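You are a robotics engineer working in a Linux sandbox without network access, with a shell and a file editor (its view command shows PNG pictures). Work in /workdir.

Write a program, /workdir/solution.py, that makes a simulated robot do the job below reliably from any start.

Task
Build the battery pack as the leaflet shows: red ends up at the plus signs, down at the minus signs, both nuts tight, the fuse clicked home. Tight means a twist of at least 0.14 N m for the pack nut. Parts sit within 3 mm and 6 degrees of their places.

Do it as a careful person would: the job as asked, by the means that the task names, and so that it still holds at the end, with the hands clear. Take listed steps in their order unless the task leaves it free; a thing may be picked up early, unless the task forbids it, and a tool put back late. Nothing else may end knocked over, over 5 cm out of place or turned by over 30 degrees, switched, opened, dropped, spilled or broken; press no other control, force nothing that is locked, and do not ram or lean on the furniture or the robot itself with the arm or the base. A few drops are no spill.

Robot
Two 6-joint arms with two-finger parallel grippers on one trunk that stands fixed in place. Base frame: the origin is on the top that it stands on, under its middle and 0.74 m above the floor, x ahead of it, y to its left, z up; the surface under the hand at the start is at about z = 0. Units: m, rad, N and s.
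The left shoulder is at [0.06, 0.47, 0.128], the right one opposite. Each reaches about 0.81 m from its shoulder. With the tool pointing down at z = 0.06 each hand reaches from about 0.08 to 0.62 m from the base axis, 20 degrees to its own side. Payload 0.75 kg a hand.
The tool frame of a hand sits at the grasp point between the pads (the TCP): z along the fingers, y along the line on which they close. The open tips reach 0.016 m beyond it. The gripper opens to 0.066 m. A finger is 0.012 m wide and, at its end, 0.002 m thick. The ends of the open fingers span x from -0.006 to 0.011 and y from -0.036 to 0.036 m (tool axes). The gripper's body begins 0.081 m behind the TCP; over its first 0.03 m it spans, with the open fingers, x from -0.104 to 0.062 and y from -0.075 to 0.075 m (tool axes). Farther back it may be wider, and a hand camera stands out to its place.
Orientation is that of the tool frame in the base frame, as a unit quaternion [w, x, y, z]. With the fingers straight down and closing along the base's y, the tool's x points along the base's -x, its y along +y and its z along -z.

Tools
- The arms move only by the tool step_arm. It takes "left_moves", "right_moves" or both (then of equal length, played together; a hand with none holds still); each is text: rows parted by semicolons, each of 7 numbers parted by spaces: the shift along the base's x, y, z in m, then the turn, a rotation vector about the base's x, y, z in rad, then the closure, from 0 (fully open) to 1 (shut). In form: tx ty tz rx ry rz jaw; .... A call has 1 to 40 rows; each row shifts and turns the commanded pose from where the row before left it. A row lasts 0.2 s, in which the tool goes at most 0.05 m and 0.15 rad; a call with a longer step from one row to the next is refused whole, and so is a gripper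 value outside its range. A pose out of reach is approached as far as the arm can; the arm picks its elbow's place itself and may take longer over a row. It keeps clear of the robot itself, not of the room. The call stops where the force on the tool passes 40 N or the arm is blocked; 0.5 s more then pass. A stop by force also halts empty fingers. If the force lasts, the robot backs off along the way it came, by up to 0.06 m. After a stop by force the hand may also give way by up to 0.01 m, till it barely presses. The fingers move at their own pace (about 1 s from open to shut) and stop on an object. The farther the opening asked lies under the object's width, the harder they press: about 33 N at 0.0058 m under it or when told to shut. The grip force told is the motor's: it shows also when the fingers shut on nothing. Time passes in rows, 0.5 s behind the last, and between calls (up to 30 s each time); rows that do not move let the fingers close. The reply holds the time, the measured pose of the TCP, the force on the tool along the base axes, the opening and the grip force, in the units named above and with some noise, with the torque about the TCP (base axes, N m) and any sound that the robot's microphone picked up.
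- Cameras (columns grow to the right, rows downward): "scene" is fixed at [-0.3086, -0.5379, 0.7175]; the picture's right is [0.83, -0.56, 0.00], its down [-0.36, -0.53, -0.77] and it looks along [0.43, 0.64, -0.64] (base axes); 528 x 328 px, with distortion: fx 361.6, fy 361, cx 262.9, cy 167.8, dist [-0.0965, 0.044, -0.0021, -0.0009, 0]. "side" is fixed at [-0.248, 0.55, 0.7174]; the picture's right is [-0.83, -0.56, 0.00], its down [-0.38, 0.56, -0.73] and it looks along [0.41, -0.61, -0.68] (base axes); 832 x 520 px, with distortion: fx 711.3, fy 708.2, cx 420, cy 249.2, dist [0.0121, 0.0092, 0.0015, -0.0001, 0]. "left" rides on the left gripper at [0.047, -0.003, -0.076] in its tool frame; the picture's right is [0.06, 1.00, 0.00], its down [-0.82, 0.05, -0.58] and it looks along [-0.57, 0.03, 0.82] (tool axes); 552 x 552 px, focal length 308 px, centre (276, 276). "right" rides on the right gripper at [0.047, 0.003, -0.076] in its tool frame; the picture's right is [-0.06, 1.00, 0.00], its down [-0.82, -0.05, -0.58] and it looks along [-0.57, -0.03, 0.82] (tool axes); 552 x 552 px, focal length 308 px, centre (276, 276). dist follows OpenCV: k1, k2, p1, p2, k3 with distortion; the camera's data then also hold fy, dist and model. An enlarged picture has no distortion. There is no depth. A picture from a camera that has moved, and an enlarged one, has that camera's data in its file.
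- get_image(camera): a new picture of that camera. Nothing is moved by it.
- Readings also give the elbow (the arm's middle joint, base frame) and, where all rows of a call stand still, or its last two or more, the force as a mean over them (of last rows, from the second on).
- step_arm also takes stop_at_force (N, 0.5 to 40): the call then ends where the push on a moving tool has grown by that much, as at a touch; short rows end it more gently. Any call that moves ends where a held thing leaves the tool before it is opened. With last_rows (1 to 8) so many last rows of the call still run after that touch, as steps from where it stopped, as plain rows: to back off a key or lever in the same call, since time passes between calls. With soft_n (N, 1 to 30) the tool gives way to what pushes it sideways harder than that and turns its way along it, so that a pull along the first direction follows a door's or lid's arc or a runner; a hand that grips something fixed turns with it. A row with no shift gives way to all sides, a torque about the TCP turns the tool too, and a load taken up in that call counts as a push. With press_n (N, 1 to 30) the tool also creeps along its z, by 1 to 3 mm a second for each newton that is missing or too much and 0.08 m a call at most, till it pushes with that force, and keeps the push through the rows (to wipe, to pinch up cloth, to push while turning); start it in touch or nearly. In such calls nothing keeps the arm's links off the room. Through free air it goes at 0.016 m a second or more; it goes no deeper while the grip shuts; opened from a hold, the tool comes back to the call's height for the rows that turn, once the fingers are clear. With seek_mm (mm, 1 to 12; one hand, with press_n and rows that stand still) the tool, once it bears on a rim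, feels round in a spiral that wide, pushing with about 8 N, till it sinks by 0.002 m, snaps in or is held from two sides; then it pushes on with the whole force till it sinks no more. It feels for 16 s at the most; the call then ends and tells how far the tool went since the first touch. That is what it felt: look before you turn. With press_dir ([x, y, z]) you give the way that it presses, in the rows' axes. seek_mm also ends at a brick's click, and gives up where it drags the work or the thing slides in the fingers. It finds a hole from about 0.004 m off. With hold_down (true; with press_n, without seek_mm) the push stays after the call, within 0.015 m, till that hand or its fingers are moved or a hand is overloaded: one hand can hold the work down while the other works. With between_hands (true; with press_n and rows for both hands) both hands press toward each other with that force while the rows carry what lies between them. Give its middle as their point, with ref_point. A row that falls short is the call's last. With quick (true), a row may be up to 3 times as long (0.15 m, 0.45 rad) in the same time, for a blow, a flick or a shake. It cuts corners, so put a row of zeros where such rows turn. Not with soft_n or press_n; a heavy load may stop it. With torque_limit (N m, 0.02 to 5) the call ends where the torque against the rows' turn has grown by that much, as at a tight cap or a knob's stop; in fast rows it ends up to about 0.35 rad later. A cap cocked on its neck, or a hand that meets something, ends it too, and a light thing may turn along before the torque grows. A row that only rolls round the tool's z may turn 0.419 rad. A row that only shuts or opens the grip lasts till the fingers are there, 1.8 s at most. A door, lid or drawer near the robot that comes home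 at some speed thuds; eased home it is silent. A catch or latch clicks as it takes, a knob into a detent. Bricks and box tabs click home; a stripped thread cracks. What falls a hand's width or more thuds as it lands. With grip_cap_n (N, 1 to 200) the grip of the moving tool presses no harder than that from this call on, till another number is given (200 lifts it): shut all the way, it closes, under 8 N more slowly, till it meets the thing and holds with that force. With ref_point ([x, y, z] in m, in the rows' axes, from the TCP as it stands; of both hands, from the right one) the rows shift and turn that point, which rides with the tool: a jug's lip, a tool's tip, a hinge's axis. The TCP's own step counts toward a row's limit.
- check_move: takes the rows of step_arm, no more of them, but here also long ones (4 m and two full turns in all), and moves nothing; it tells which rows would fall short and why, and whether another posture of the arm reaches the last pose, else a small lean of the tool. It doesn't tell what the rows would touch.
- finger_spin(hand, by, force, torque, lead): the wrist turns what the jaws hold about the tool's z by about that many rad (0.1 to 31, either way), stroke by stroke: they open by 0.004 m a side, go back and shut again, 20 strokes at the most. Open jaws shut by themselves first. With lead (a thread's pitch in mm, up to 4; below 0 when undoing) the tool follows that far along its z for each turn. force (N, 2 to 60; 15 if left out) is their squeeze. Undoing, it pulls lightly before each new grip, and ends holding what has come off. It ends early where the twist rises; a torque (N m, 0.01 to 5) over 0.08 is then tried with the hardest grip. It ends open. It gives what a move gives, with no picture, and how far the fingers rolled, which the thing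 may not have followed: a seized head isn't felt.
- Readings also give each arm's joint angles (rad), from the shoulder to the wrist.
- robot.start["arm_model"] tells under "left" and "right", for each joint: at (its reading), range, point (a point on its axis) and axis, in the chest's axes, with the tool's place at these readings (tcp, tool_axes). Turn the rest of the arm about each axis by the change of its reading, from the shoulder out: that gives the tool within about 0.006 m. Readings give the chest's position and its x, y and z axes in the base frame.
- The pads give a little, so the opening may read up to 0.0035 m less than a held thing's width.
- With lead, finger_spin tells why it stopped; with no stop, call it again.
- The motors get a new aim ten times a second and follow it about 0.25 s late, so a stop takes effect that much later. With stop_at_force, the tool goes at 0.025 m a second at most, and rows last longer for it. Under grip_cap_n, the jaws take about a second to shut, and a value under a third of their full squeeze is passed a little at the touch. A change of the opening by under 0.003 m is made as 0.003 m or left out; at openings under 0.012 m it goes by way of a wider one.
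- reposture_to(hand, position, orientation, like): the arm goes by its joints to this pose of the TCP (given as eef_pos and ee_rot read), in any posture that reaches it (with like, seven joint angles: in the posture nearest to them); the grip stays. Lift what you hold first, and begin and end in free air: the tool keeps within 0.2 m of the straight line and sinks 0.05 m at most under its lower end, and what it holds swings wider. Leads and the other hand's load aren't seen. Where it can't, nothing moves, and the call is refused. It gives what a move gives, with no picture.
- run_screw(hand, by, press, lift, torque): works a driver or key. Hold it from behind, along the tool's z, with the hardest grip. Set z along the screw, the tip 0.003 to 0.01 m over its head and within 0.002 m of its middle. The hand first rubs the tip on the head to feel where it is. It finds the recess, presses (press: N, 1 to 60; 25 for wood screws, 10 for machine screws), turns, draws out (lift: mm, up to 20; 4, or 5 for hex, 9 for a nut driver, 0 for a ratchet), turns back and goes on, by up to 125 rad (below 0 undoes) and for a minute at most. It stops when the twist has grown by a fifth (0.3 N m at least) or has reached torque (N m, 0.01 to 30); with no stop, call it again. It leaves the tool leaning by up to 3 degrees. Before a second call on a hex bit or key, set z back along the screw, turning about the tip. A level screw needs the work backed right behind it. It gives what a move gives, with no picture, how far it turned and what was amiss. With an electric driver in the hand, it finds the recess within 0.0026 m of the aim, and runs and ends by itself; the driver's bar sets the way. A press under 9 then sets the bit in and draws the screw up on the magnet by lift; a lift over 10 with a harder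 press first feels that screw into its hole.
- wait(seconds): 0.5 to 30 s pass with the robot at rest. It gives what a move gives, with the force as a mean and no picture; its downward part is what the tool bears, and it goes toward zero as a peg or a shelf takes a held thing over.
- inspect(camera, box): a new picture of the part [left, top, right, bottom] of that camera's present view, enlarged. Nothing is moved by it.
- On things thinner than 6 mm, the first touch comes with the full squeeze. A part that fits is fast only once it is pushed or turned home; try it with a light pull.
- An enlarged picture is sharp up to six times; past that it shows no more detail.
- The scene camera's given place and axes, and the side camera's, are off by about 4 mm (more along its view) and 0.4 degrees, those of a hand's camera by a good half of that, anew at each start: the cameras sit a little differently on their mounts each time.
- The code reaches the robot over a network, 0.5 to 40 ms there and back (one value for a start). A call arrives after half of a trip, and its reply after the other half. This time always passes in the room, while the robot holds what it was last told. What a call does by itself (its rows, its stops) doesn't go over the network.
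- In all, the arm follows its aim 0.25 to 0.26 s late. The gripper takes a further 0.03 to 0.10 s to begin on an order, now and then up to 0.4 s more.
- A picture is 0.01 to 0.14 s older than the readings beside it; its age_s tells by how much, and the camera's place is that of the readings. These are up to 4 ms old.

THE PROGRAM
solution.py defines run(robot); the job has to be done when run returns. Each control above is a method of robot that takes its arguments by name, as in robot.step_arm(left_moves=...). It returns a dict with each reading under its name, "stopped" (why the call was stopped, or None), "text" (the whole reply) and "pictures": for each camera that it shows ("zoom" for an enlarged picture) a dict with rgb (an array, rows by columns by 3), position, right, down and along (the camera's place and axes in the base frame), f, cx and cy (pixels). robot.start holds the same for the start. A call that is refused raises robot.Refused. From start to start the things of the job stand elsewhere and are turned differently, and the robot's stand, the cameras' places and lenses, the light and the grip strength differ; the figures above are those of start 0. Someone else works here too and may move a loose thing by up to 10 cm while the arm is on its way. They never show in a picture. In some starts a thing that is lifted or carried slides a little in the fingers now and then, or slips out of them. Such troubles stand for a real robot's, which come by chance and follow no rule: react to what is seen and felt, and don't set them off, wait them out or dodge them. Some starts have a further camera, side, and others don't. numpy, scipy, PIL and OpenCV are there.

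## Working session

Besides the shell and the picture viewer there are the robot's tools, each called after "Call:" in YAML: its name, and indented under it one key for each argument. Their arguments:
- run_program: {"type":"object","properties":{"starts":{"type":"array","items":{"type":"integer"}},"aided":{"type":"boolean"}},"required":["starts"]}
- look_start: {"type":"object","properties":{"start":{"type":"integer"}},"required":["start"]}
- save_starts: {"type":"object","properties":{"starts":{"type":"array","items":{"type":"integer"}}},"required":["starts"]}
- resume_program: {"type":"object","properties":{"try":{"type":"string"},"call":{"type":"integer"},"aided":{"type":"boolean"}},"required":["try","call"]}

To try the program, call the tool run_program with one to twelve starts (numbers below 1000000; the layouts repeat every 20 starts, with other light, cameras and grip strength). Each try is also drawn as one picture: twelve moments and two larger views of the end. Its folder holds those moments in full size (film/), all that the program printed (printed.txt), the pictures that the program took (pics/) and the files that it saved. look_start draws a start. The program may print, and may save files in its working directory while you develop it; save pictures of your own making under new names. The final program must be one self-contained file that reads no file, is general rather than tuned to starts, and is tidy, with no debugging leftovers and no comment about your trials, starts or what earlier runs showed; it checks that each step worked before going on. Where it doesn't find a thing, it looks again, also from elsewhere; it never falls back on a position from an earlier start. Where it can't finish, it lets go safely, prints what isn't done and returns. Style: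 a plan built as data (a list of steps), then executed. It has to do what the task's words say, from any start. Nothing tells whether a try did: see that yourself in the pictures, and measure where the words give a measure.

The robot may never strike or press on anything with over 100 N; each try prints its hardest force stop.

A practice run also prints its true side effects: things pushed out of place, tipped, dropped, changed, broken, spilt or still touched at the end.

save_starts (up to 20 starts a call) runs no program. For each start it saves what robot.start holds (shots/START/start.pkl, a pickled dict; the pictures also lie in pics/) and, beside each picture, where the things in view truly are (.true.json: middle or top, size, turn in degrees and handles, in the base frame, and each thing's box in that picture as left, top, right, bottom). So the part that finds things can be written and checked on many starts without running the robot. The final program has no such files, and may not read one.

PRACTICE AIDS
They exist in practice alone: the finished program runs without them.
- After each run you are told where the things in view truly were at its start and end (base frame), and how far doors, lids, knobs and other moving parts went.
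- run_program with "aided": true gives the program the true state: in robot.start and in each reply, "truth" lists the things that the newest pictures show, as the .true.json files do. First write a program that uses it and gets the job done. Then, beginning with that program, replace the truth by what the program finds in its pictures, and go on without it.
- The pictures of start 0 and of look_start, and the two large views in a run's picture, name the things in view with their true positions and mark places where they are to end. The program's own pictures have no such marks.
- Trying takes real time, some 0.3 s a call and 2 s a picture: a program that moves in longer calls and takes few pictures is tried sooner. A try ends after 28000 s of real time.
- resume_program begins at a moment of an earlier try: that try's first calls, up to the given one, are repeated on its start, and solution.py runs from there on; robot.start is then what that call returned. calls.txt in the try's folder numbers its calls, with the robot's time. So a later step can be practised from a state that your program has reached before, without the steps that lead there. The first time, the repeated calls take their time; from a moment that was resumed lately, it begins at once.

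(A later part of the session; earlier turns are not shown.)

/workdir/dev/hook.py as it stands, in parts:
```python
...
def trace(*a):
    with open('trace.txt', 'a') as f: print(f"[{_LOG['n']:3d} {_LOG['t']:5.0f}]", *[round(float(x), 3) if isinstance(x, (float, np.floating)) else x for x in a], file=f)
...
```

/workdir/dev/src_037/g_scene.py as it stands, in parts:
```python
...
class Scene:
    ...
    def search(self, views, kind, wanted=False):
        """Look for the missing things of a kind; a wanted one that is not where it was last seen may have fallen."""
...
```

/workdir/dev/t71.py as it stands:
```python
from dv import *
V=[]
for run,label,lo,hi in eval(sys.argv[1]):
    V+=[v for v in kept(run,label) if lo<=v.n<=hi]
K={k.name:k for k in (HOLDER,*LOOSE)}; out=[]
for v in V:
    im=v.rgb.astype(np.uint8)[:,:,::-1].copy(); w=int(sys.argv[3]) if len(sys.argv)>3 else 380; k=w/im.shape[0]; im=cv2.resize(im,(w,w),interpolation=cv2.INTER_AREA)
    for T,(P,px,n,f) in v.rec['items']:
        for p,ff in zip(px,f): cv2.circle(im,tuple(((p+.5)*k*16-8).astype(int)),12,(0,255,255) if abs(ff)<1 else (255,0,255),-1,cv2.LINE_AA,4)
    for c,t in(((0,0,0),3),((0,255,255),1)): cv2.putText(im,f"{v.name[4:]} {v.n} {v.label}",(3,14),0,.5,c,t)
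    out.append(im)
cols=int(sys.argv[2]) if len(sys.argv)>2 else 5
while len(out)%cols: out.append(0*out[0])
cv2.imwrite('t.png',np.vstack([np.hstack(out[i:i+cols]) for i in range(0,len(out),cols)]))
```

```bash
cd /workdir; grep -v "steer\| try\|stops so far[^']*'\]$" runs/038_start0/trace.txt | sed -n '/step 17/,$p' | cut -c1-230; cd dev; python t71.py "[('038_start0','examine|sight fuse',925,1200),('038_start7','sight cell',144,144),('038_start16','sight fuse|in hand fuse',869,922)]" 6 260
```

```text
[926  1559] ==== step 17 push in the fuse
[926  1559] pick fuse right [  66.92 -247.01   24.13] yaw -93.104
[929  1566]   sight fuse 0.924 61 moved [-0.22  0.27 -1.34 -0.68 -0.47  1.14] [  66.7  -246.73   22.79]
[933  1572]   closed on fuse right 0.004 [-0.26 -0.78 -0.57 -0.04 -0.08 -0.03]
[934  1573] FORCED SLIP fuse [  66.96 -245.81   52.88]
[936  1576] TROUBLE the fuse slipped out of the fingers
[948  1592]   surveyed [(True, array([  68.81, -266.22,    3.31]), array([ 0.99, -0.17, -0.02]))] [('e fuse', [60, -262, 11], 80.0, 90)]
[948  1592] holder to [210. -10.] -143.187 from [241.55  30.5 ] -98.187
[948  1592] pick holder left [241.55  30.5   -0.24] yaw 81.813
[950  1602]   sight holder 0.746 226 moved [-0.17 -0.38  0.26 -0.29  0.12 -0.32] [241.38  30.12   0.02]
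[955  1610]   closed on holder left 0.052 [ 0.32  0.47  0.11  0.18  0.27 -0.19]
[962  1622]   sight holder 0.772 234 moved [-0.36 -1.14 -0.22 -0.11  0.2   0.18] [209.64 -11.14  -0.22]
[965  1629]   examine fuse 0.524 [  67.4  -265.84   15.57] [ 0.87 -0.26  0.42] [('e fuse', [60, -262, 11], 80.0, 90)]
[965  1629] TROUBLE no fuse can be picked up
[977  1646]   surveyed [(True, array([  68.9 , -266.24,    3.81]), array([ 0.99, -0.17, -0.03]))] [('e fuse', [60, -262, 11], 80.0, 90)]
[979  1655]   examine fuse 0.525 [  67.57 -264.42   12.6 ] [ 0.7  -0.21  0.68] [('e fuse', [60, -262, 11], 80.0, 90)]
[979  1655] pick fuse right [  67.57 -264.42   12.6 ] yaw 163.752
[981  1660]   sight fuse 0.283 34 moved [ 8.99 -5.24 -5.16 -0.76 -0.74  2.42] [  76.56 -269.66    7.44]
[981  1660] TROUBLE the fuse is not where it was
[994  1680]   surveyed [(True, array([  69.03, -265.1 ,    4.88]), array([ 0.97, -0.25, -0.  ]))] [('e fuse', [60, -262, 11], 80.0, 90)]
[996  1694]   examine fuse 0.559 [  68.17 -264.99   12.13] [ 0.75 -0.26  0.6 ] [('e fuse', [60, -262, 11], 80.0, 90)]
[996  1694] pick fuse right [  68.17 -264.99   12.13] yaw 160.741
[998  1698]   sight fuse 0.308 37 moved [ 1.62 -0.8  -1.25  0.17  0.05  6.68] [  69.79 -265.8    10.88]
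[998  1698] TROUBLE the fuse is not where it was
[1011  1718]   surveyed [(True, array([  69.01, -266.44,    4.23]), array([ 0.98, -0.18, -0.03]))] [('e fuse', [60, -262, 11], 80.0, 90)]
[1013  1728]   examine fuse 0.755 [  68.76 -264.86   10.31] [ 0.99 -0.17 -0.02] [('e fuse', [60, -262, 11], 80.0, 90)]
[1013  1728] TROUBLE no fuse can be picked up
[1026  1748]   surveyed [(True, array([  69.21, -266.74,    2.49]), array([ 0.98, -0.19, -0.01]))] [('e fuse', [60, -262, 11], 80.0, 90)]
[1028  1761]   examine fuse 0.52 [  66.42 -264.68   16.42] [ 0.62 -0.21  0.76] [('e fuse', [60, -262, 11], 80.0, 90)]
[1028  1761] pick fuse right [  66.42 -264.68   16.42] yaw -110.703
[1030  1765]   sight fuse 0.182 12 moved [-0.13 -0.28 -1.17  0.08 -0.68  2.95] [  66.29 -264.96   15.25]
[1030  1765] TROUBLE the fuse is not where it was
[1043  1784]   surveyed [(True, array([  68.86, -265.94,    3.91]), array([ 0.98, -0.17, -0.03]))] [('e fuse', [60, -262, 11], 80.0, 90)]
[1045  1798]   examine fuse 0.73 [  68.38 -264.93   11.27] [ 0.93 -0.23  0.28] [('e fuse', [60, -262, 11], 80.0, 90)]
[1045  1798] pick fuse right [  68.38 -264.93   11.27] yaw 165.831
[1047  1802]   sight fuse 0.277 33 moved [ 2.27 -3.76 -2.25 -0.24  0.7  -9.92] [  70.65 -268.69    9.01]
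[1047  1802] TROUBLE the fuse is not where it was
[1060  1821]   surveyed [(True, array([180.57,   9.29,  37.83]), array([ 0.76,  0.45, -0.47]))] [('e fuse', [60, -262, 11], 80.0, 90)]
[1063  1839]   examine fuse 0.564 [162.6  -12.72  35.22] [-0.85 -0.53 -0.  ] [('e fuse', [60, -262, 11], 80.0, 90)]
[1063  1839] TROUBLE no fuse can be picked up
[1075  1857]   surveyed [(True, array([  68.94, -266.57,    3.22]), array([ 0.98, -0.17, -0.03]))] [('e fuse', [60, -262, 11], 80.0, 90)]
[1077  1872]   examine fuse 0.788 [  68.73 -264.53   12.23] [ 0.98 -0.18  0.01] [('e fuse', [60, -262, 11], 80.0, 90)]
[1077  1872] TROUBLE no fuse can be picked up
[1090  1893]   surveyed [(True, array([  68.95, -266.67,    3.25]), array([ 0.98, -0.18, -0.04]))] [('e fuse', [60, -262, 11], 80.0, 90)]
[1092  1902]   examine fuse 0.747 [  68.19 -265.06   12.24] [ 0.91 -0.25  0.34] [('e fuse', [60, -262, 11], 80.0, 90)]
[1092  1902] pick fuse right [  68.19 -265.06   12.24] yaw -16.809
[1094  1907]   sight fuse 0.563 71 moved [ 0.65 -3.2  -1.65 -0.04 -0.1  -6.89] [  68.85 -268.26   10.6 ]
[1100  1915]    >> step_arm stopped in row 1 (right hand): the force on the tool passed its limit at 40 N (the readings are from after the stop); the commanded pose is now the measured one ['stops so far: 1, the hardest at 40 N', 
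[1100  1915]   closed on fuse right 0.014 [ 1.3  -3.99 -5.73 -0.52  0.38 -1.39]
[1102  1918] TROUBLE the fingers missed the fuse
[1107  1929] real 3187.48 cpu 298.034
```

View /workdir/dev/t.png

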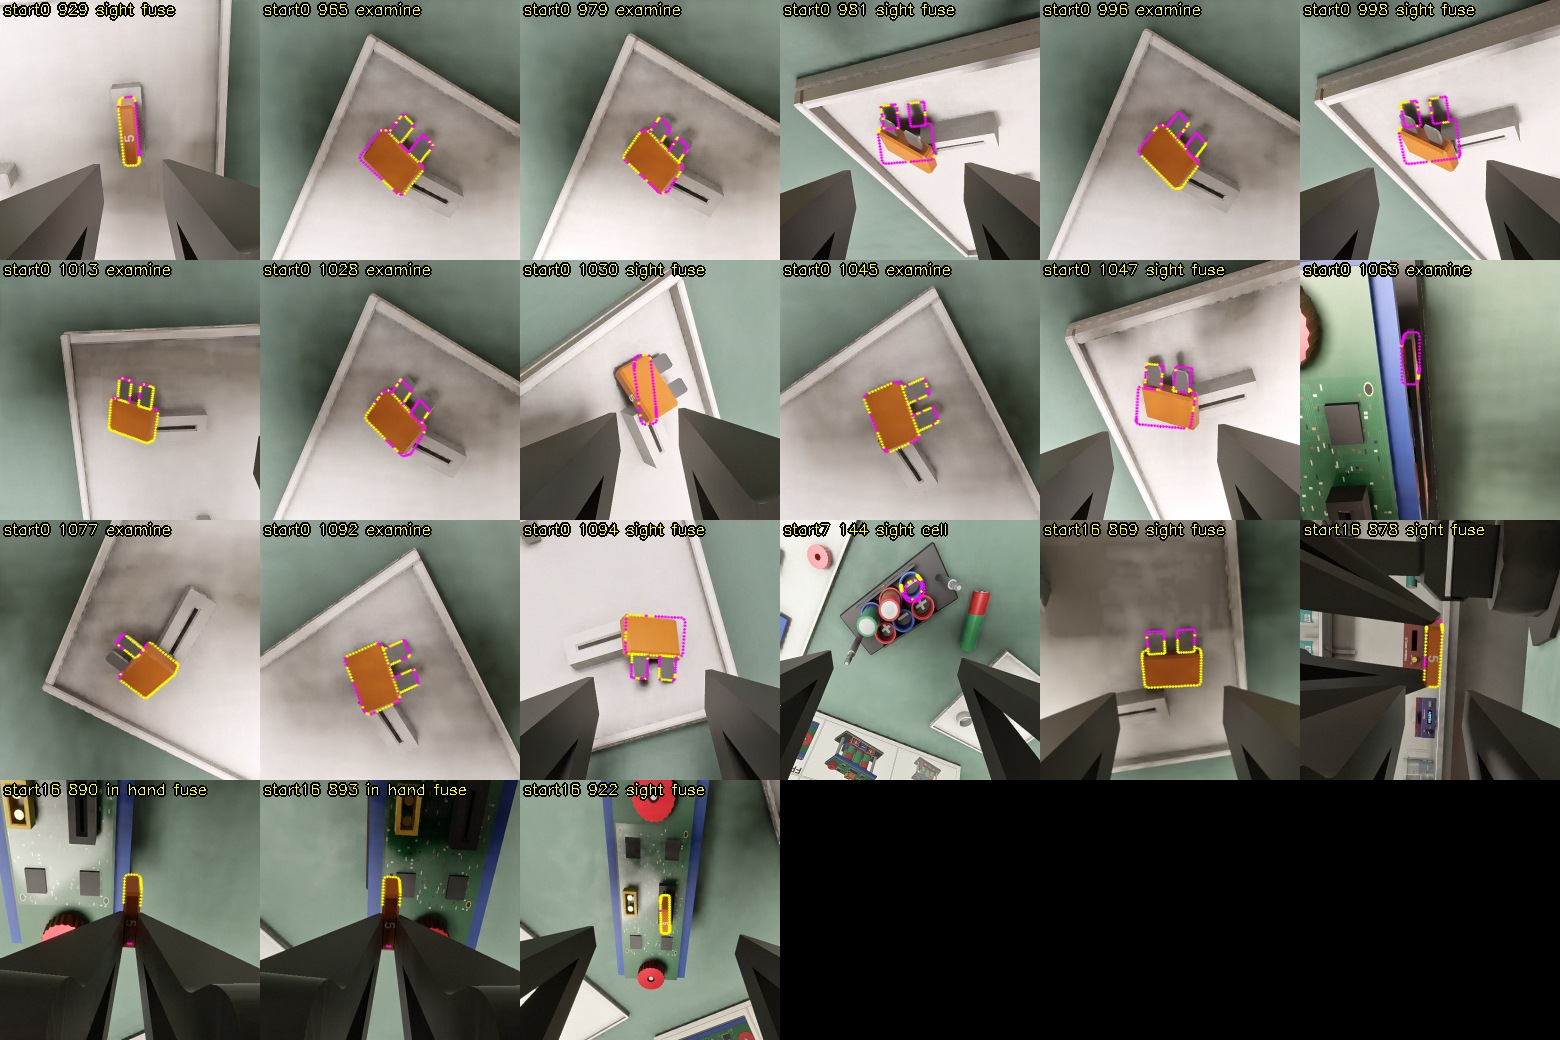

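```bash
cd /workdir; python - <<'E'
import glob,re,collections
C=collections.Counter(); P=collections.Counter(); runs=0; withs=0; where=[]
for d in sorted(glob.glob('runs/0[23]*')):
    try: L=open(d+'/trace.txt').read().splitlines()
    except: continue
    runs+=1; forced=False; any_=False; last=''
    for l in L:
        if 'FORCED SLIP' in l: forced=True
        m=re.search(r'\] pick (\w+)',l)
        if m: P[m.group(1)]+=1
        m=re.search(r'TROUBLE the (\w+) slipped',l)
        if m:
            if not forced: C[m.group(1)]+=1; any_=True; where.append((d[5:],m.group(1),last[:40]))
            forced=False
        if 'steer' not in l and '>>' not in l and 'TROUBLE' not in l: last=l[11:].strip()
    withs+=any_
print(runs,withs,C,P)
for w in where: print(w)
E
grep -v "steer\| try\|stops so far[^']*'\]$" runs/038_start17/trace.txt | grep "press\|eased\|entered\|closed on fuse\|e fuse\|snap\|stopped" | tail -52 | cut -c1-150
```

```text
129 22 Counter({'cell': 19, 'plate': 9, 'board': 2, 'holder': 1}) Counter({'cell': 718, 'plate': 203, 'board': 194, 'nut': 188, 'holder': 180, 'fuse': 113})
('027_start19', 'holder', 'closed on holder right 0.052 [ 0.13 -0.0')
('027_start3', 'cell', 'closed on cell left 0.017 [ 0.35 -0.11 -')
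('028_start13', 'cell', 'closed on cell left 0.017 [-0.56  0.08  ')
('030_start27', 'cell', 'hand over [ 98.15  43.16 170.03] [ 0.42 ')
('030_start27', 'cell', 'closed on cell left 0.017 [ 0.23 -0.81  ')
('030_start31', 'cell', 'closed on cell left 0.017 [ 0.56 -0.23 -')
('030_start35', 'cell', 'hand over [ 97.92  43.82 169.17] [ 0.43 ')
('033_start112', 'cell', 'closed on cell left 0.017 [-0.06  0.04 -')
('033_start114', 'cell', 'hand over [161.04  43.35 170.68] [-0.43 ')
('033_start114', 'plate', 'guide 0.812 52 [ 0.11  0.02 -0.02  0.   ')
('033_start117', 'cell', 'hand over [ 98.02  44.32 169.58] [ 0.42 ')
('033_start117', 'cell', 'hand over [161.27  43.45 171.25] [-0.43 ')
('034_start14', 'cell', 'closed on cell left 0.017 [-0.14  0.16  ')
('034_start5', 'plate', 'closed on plate right 0.053 [ 0.57  0.22')
('034_start5', 'plate', 'surveyed [(True, array([  66.95, -180.14')
('035_start10', 'cell', 'closed on cell left 0.017 [ 0.45 -1.35  ')
('035_start11', 'plate', 'hand over [107.64  28.09 177.98] [ 0.42 ')
('035_start13', 'cell', 'hand over [160.89  43.   170.63] [-0.43 ')
('035_start13', 'plate', 'hand over [143.05  10.02 208.43] [ 0.62 ')
('035_start6', 'cell', 'closed on cell left 0.017 [-0.41 -0.1  -')
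('036_start13', 'plate', 'closed on plate right 0.053 [ 0.23  1.  ')
('036_start14', 'cell', 'hand over [161.04  43.96 170.66] [-0.42 ')
('036_start16', 'cell', 'closed on cell left 0.017 [-0.67 -0.36 -')
('036_start3', 'cell', 'closed on cell left 0.017 [-0.08  0.94 -')
('036_start3', 'cell', 'closed on cell left 0.017 [ 0.14  0.38 -')
('036_start6', 'plate', 'closed on plate right 0.053 [ 0.82  0.05')
('036_start6', 'board', 'surveyed [(True, array([ 298.55, -269.41')
('036_start6', 'board', 'surveyed [(True, array([   2.71, -224.21')
('037_start203', 'cell', 'closed on cell left 0.017 [-0.11  0.83 -')
('037_start203', 'plate', 'closed on plate right 0.053 [-0.74 -1.45')
('038_start11', 'plate', 'closed on plate right 0.053 [ 0.86  0.61')
[872  1378]   examine fuse 0.821 [221.22 -89.78   5.02] [ 0.63 -0.7   0.34] [('e fuse', [214, -78, 2], 39.0, 90)]
[885  1399]   surveyed [(True, array([226.34, -75.5 ,  23.58]), array([ 0.57, -0.07,  0.82]))] [('e fuse', [214, -78, 2], 39.0, 90)]
[887  1405]   examine fuse 0.788 [221.62 -90.01   4.27] [ 0.64 -0.69  0.34] [('e fuse', [214, -78, 2], 39.0, 90)]
[900  1427]   surveyed [(True, array([226.58, -89.91,   4.07]), array([ 0.63, -0.77,  0.  ]))] [('e fuse', [214, -78, 2], 39.0, 90)]
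[916  1458]   examine fuse 0.78 [222.96 -90.55   0.7 ] [ 0.64 -0.77  0.  ] [('e fuse', [214, -78, 2], 39.0, 90)]
[922  1468]   closed on fuse right 0.018 [-0.42  0.68  0.7  -0.44  0.13 -0.21]
[930  1483]   closed on fuse left 0.004 [ 0.37 -1.49 -0.3   0.05  0.24 -0.18]
[944  1509]   entered [-0.68  1.09 -4.45  0.33  0.04  0.05]
[944  1509] [('holder', [238, 26, 47], -22.0, 0), ('e fuse', [235, 18, 104], -22.0, 5)]
[945  1510]    press 15 None F [0.2, 1.2, 6.5] w 0.004 tip [ -4.72  -8.17 100.92] lean [-0.77 -0.12] lag [-0.02  0.03  0.4  -0.05  0.02  0.03]
[946  1512]    press 19 None F [-1.8, 2.5, 7.8] w 0.004 tip [ -4.78  -7.98 100.95] lean [-0.74 -0.1 ] lag [-0.02  0.48  0.65 -0.09  0.03  0.03]
[947  1514]    press 23 None F [1.2, -1.1, 16.6] w 0.004 tip [ -4.8   -7.96 100.93] lean [-0.72 -0.08] lag [-0.04  0.9   0.96 -0.15  0.02 -0.05]
[948  1515]    press 27 None F [3.3, -8.1, 22.4] w 0.004 tip [ -4.85  -7.74 100.91] lean [-0.51 -0.01] lag [-0.12  1.36  1.18 -0.01  0.06 -0.08]
[949  1516]    press 31 None F [1.5, -10.1, 26.8] w 0.004 tip [ -5.07  -7.67 100.84] lean [-0.47 -0.08] lag [-0.14  1.9   1.28 -0.08  0.24 -0.05]
[950  1518]    press 35 None F [2.2, -9.9, 29.8] w 0.004 tip [-5.96 -7.39 99.82] lean [-0.44  0.06] lag [-0.23  2.35  1.33 -0.08  0.34 -0.09]
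[951  1520]    press 39 None F [0.8, -6.0, 32.1] w 0.004 tip [-6.38 -7.2  99.5 ] lean [-0.45  0.14] lag [-0.26  2.79  1.54 -0.14  0.35  0.05]
[952  1521]    >> step_arm stopped in row 4 (left hand): the force on the tool passed its limit at 40 N (the readings are from after the stop); the co
[952  1521]    press 43 stopped in row 4 (left hand): the force on the tool passed its limit at 40 N (the readings are from after the stop); the comma
[953  1522]    eased F [-1.5, 1.6, 3.4] w 0.004 tip [-6.66 -6.95 99.49] lean [-0.4   0.04] lag [-0.02 -0.93  0.08 -0.02 -0.08 -0.09]
[966  1536]   entered [-0.39  0.43 -2.61 -0.11 -0.02  0.38]
[966  1536] [('holder', [238, 26, 47], -22.0, 0), ('e fuse', [234, 21, 101], -23.0, 2)]
[967  1538]    press 15 None F [1.7, -6.4, 15.4] w 0.004 tip [-4.13 -8.38 99.61] lean [-1.55  0.69] lag [-0.1   0.06  0.58 -0.15  0.06  0.01]
[968  1539]    press 19 None F [0.2, -1.8, 15.6] w 0.004 tip [-4.14 -8.24 99.57] lean [-1.36  0.46] lag [-0.14  0.73  0.47 -0.17  0.48 -0.04]
[969  1540]    press 23 None F [2.6, -6.4, 22.4] w 0.004 tip [-4.29 -8.11 99.54] lean [-1.35  0.44] lag [-0.14  1.21  0.65 -0.29  0.52  0.07]
[970  1542]    press 27 None F [1.2, -6.4, 25.5] w 0.004 tip [-4.38 -8.14 99.45] lean [-1.36  0.45] lag [-0.15  1.62  0.94 -0.42  0.49  0.07]
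[971  1544]    press 31 None F [3.6, -11.1, 30.9] w 0.004 tip [-4.62 -7.85 99.26] lean [-1.35  0.49] lag [-0.15  2.08  1.13 -0.52  0.49  0.18]
[972  1545]    press 35 None F [2.8, -10.1, 35.7] w 0.004 tip [-4.68 -7.65 99.24] lean [-1.29  0.54] lag [-0.18  2.53  1.37 -0.56  0.46  0.2 ]
[973  1547]    press 39 None F [2.1, -8.7, 38.4] w 0.004 tip [-4.61 -7.24 99.34] lean [-1.26  0.57] lag [-0.16  2.98  1.63 -0.64  0.41  0.21]
[974  1548]    eased F [0.8, -2.9, 5.7] w 0.004 tip [-4.68 -7.29 99.24] lean [-1.27  0.56] lag [ 0.01 -0.97  0.07 -0.19 -0.02  0.06]
[989  1564]   entered [-0.55  0.42 -1.19 -0.21  0.01  0.11]
[989  1564] [('holder', [238, 27, 47], -22.0, 0), ('e fuse', [237, 21, 102], -26.0, 7)]
[990  1566]    press 15 None F [4.9, -7.0, 15.4] w 0.004 tip [-1.8  -7.23 99.2 ] lean [ 5.05 -2.2 ] lag [ 0.19  0.01  0.8   0.85  0.3  -0.06]
[991  1567]    press 19 None F [4.8, -5.0, 18.4] w 0.004 tip [-1.95 -7.05 99.24] lean [ 4.79 -2.31] lag [ 0.32  0.49  1.04  0.91  0.42 -0.04]
[992  1569]    press 23 None F [8.0, -10.7, 19.8] w 0.004 tip [-2.31 -6.7  99.27] lean [ 4.75 -2.38] lag [ 0.34  1.05  1.13  1.22  0.64 -0.04]
[993  1570]    press 27 None F [8.0, -12.2, 27.2] w 0.004 tip [-2.59 -6.41 99.22] lean [ 4.34 -2.49] lag [ 0.53  1.53  1.36  1.11  0.73 -0.06]
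[994  1572]    press 31 None F [8.2, -11.6, 30.4] w 0.004 tip [-2.94 -6.47 99.15] lean [ 4.13 -2.59] lag [ 0.6   2.    1.57  1.23  0.89 -0.05]
[995  1574]    press 35 None F [8.0, -7.1, 29.6] w 0.004 tip [-3.27 -6.34 99.16] lean [ 3.78 -2.66] lag [ 0.75  2.45  1.86  1.21  0.94 -0.05]
[996  1575]    press 39 None F [8.2, -6.6, 35.0] w 0.004 tip [-3.63 -6.26 99.16] lean [ 3.61 -2.65] lag [0.79 2.88 2.16 1.4  0.95 0.05]
[997  1576]    >> step_arm stopped in row 2 (left hand): the force on the tool passed its limit at 40 N (the readings are from after the stop); the co
[997  1576]    press 43 stopped in row 2 (left hand): the force on the tool passed its limit at 40 N (the readings are from after the stop); the comma
[998  1577]    eased F [1.2, -5.8, 6.8] w 0.004 tip [-3.75 -6.35 99.27] lean [ 3.37 -2.74] lag [ 0.06 -0.9   0.11  0.39  0.1  -0.01]
[1018  1599]   entered [ 0.91  1.26  0.52  0.12 -0.61 -0.05]
[1018  1599] [('holder', [237, 28, 47], -23.0, 0), ('e fuse', [233, 21, 100], -26.0, 6)]
[1019  1600]    press 15 None F [3.3, -6.0, 13.4] w 0.004 tip [-3.95 -9.56 97.  ] lean [ 3.57 -2.23] lag [ 0.13  0.03  0.74  0.59  0.37 -0.06]
[1020  1602]    press 19 None F [5.1, -11.3, 18.1] w 0.004 tip [-3.77 -9.5  96.15] lean [ 3.43 -2.42] lag [ 0.24  0.49  0.81  0.62  0.78 -0.05]
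[1021  1604]    press 23 None F [7.8, -13.2, 18.8] w 0.004 tip [-4.02 -9.2  95.86] lean [ 3.23 -2.42] lag [ 0.33  0.93  1.04  0.65  0.85 -0.04]
[1022  1605]    press 27 None F [6.0, -9.9, 20.4] w 0.004 tip [-4.55 -8.78 95.55] lean [ 3.11 -2.36] lag [ 0.36  1.39  1.23  0.79  0.91 -0.03]
[1023  1606]    press 31 None F [7.3, -14.0, 26.1] w 0.004 tip [-4.67 -8.54 95.13] lean [ 3.09 -2.31] lag [ 0.37  1.79  1.47  1.01  1.   -0.02]
[1024  1608]    press 35 None F [6.7, -7.8, 23.7] w 0.004 tip [-5.07 -8.16 94.94] lean [ 2.9  -2.23] lag [ 0.43  2.21  1.76  1.09  0.97 -0.03]
[1025  1610]    press 39 None F [7.4, -13.1, 32.9] w 0.004 tip [-5.58 -8.16 92.3 ] lean [ 2.48 -2.05] lag [ 0.53  2.35  2.02  0.98  1.07 -0.05]
[1026  1611]    eased F [2.2, -4.1, 4.6] w 0.004 tip [-5.7  -8.38 92.16] lean [ 2.45 -2.18] lag [ 0.   -0.86  0.02  0.29  0.32  0.04]
[1027  1611] [('holder', [235, 30, 47], -23.0, 0), ('e fuse', [231, 23, 95], -25.0, 4)]
```

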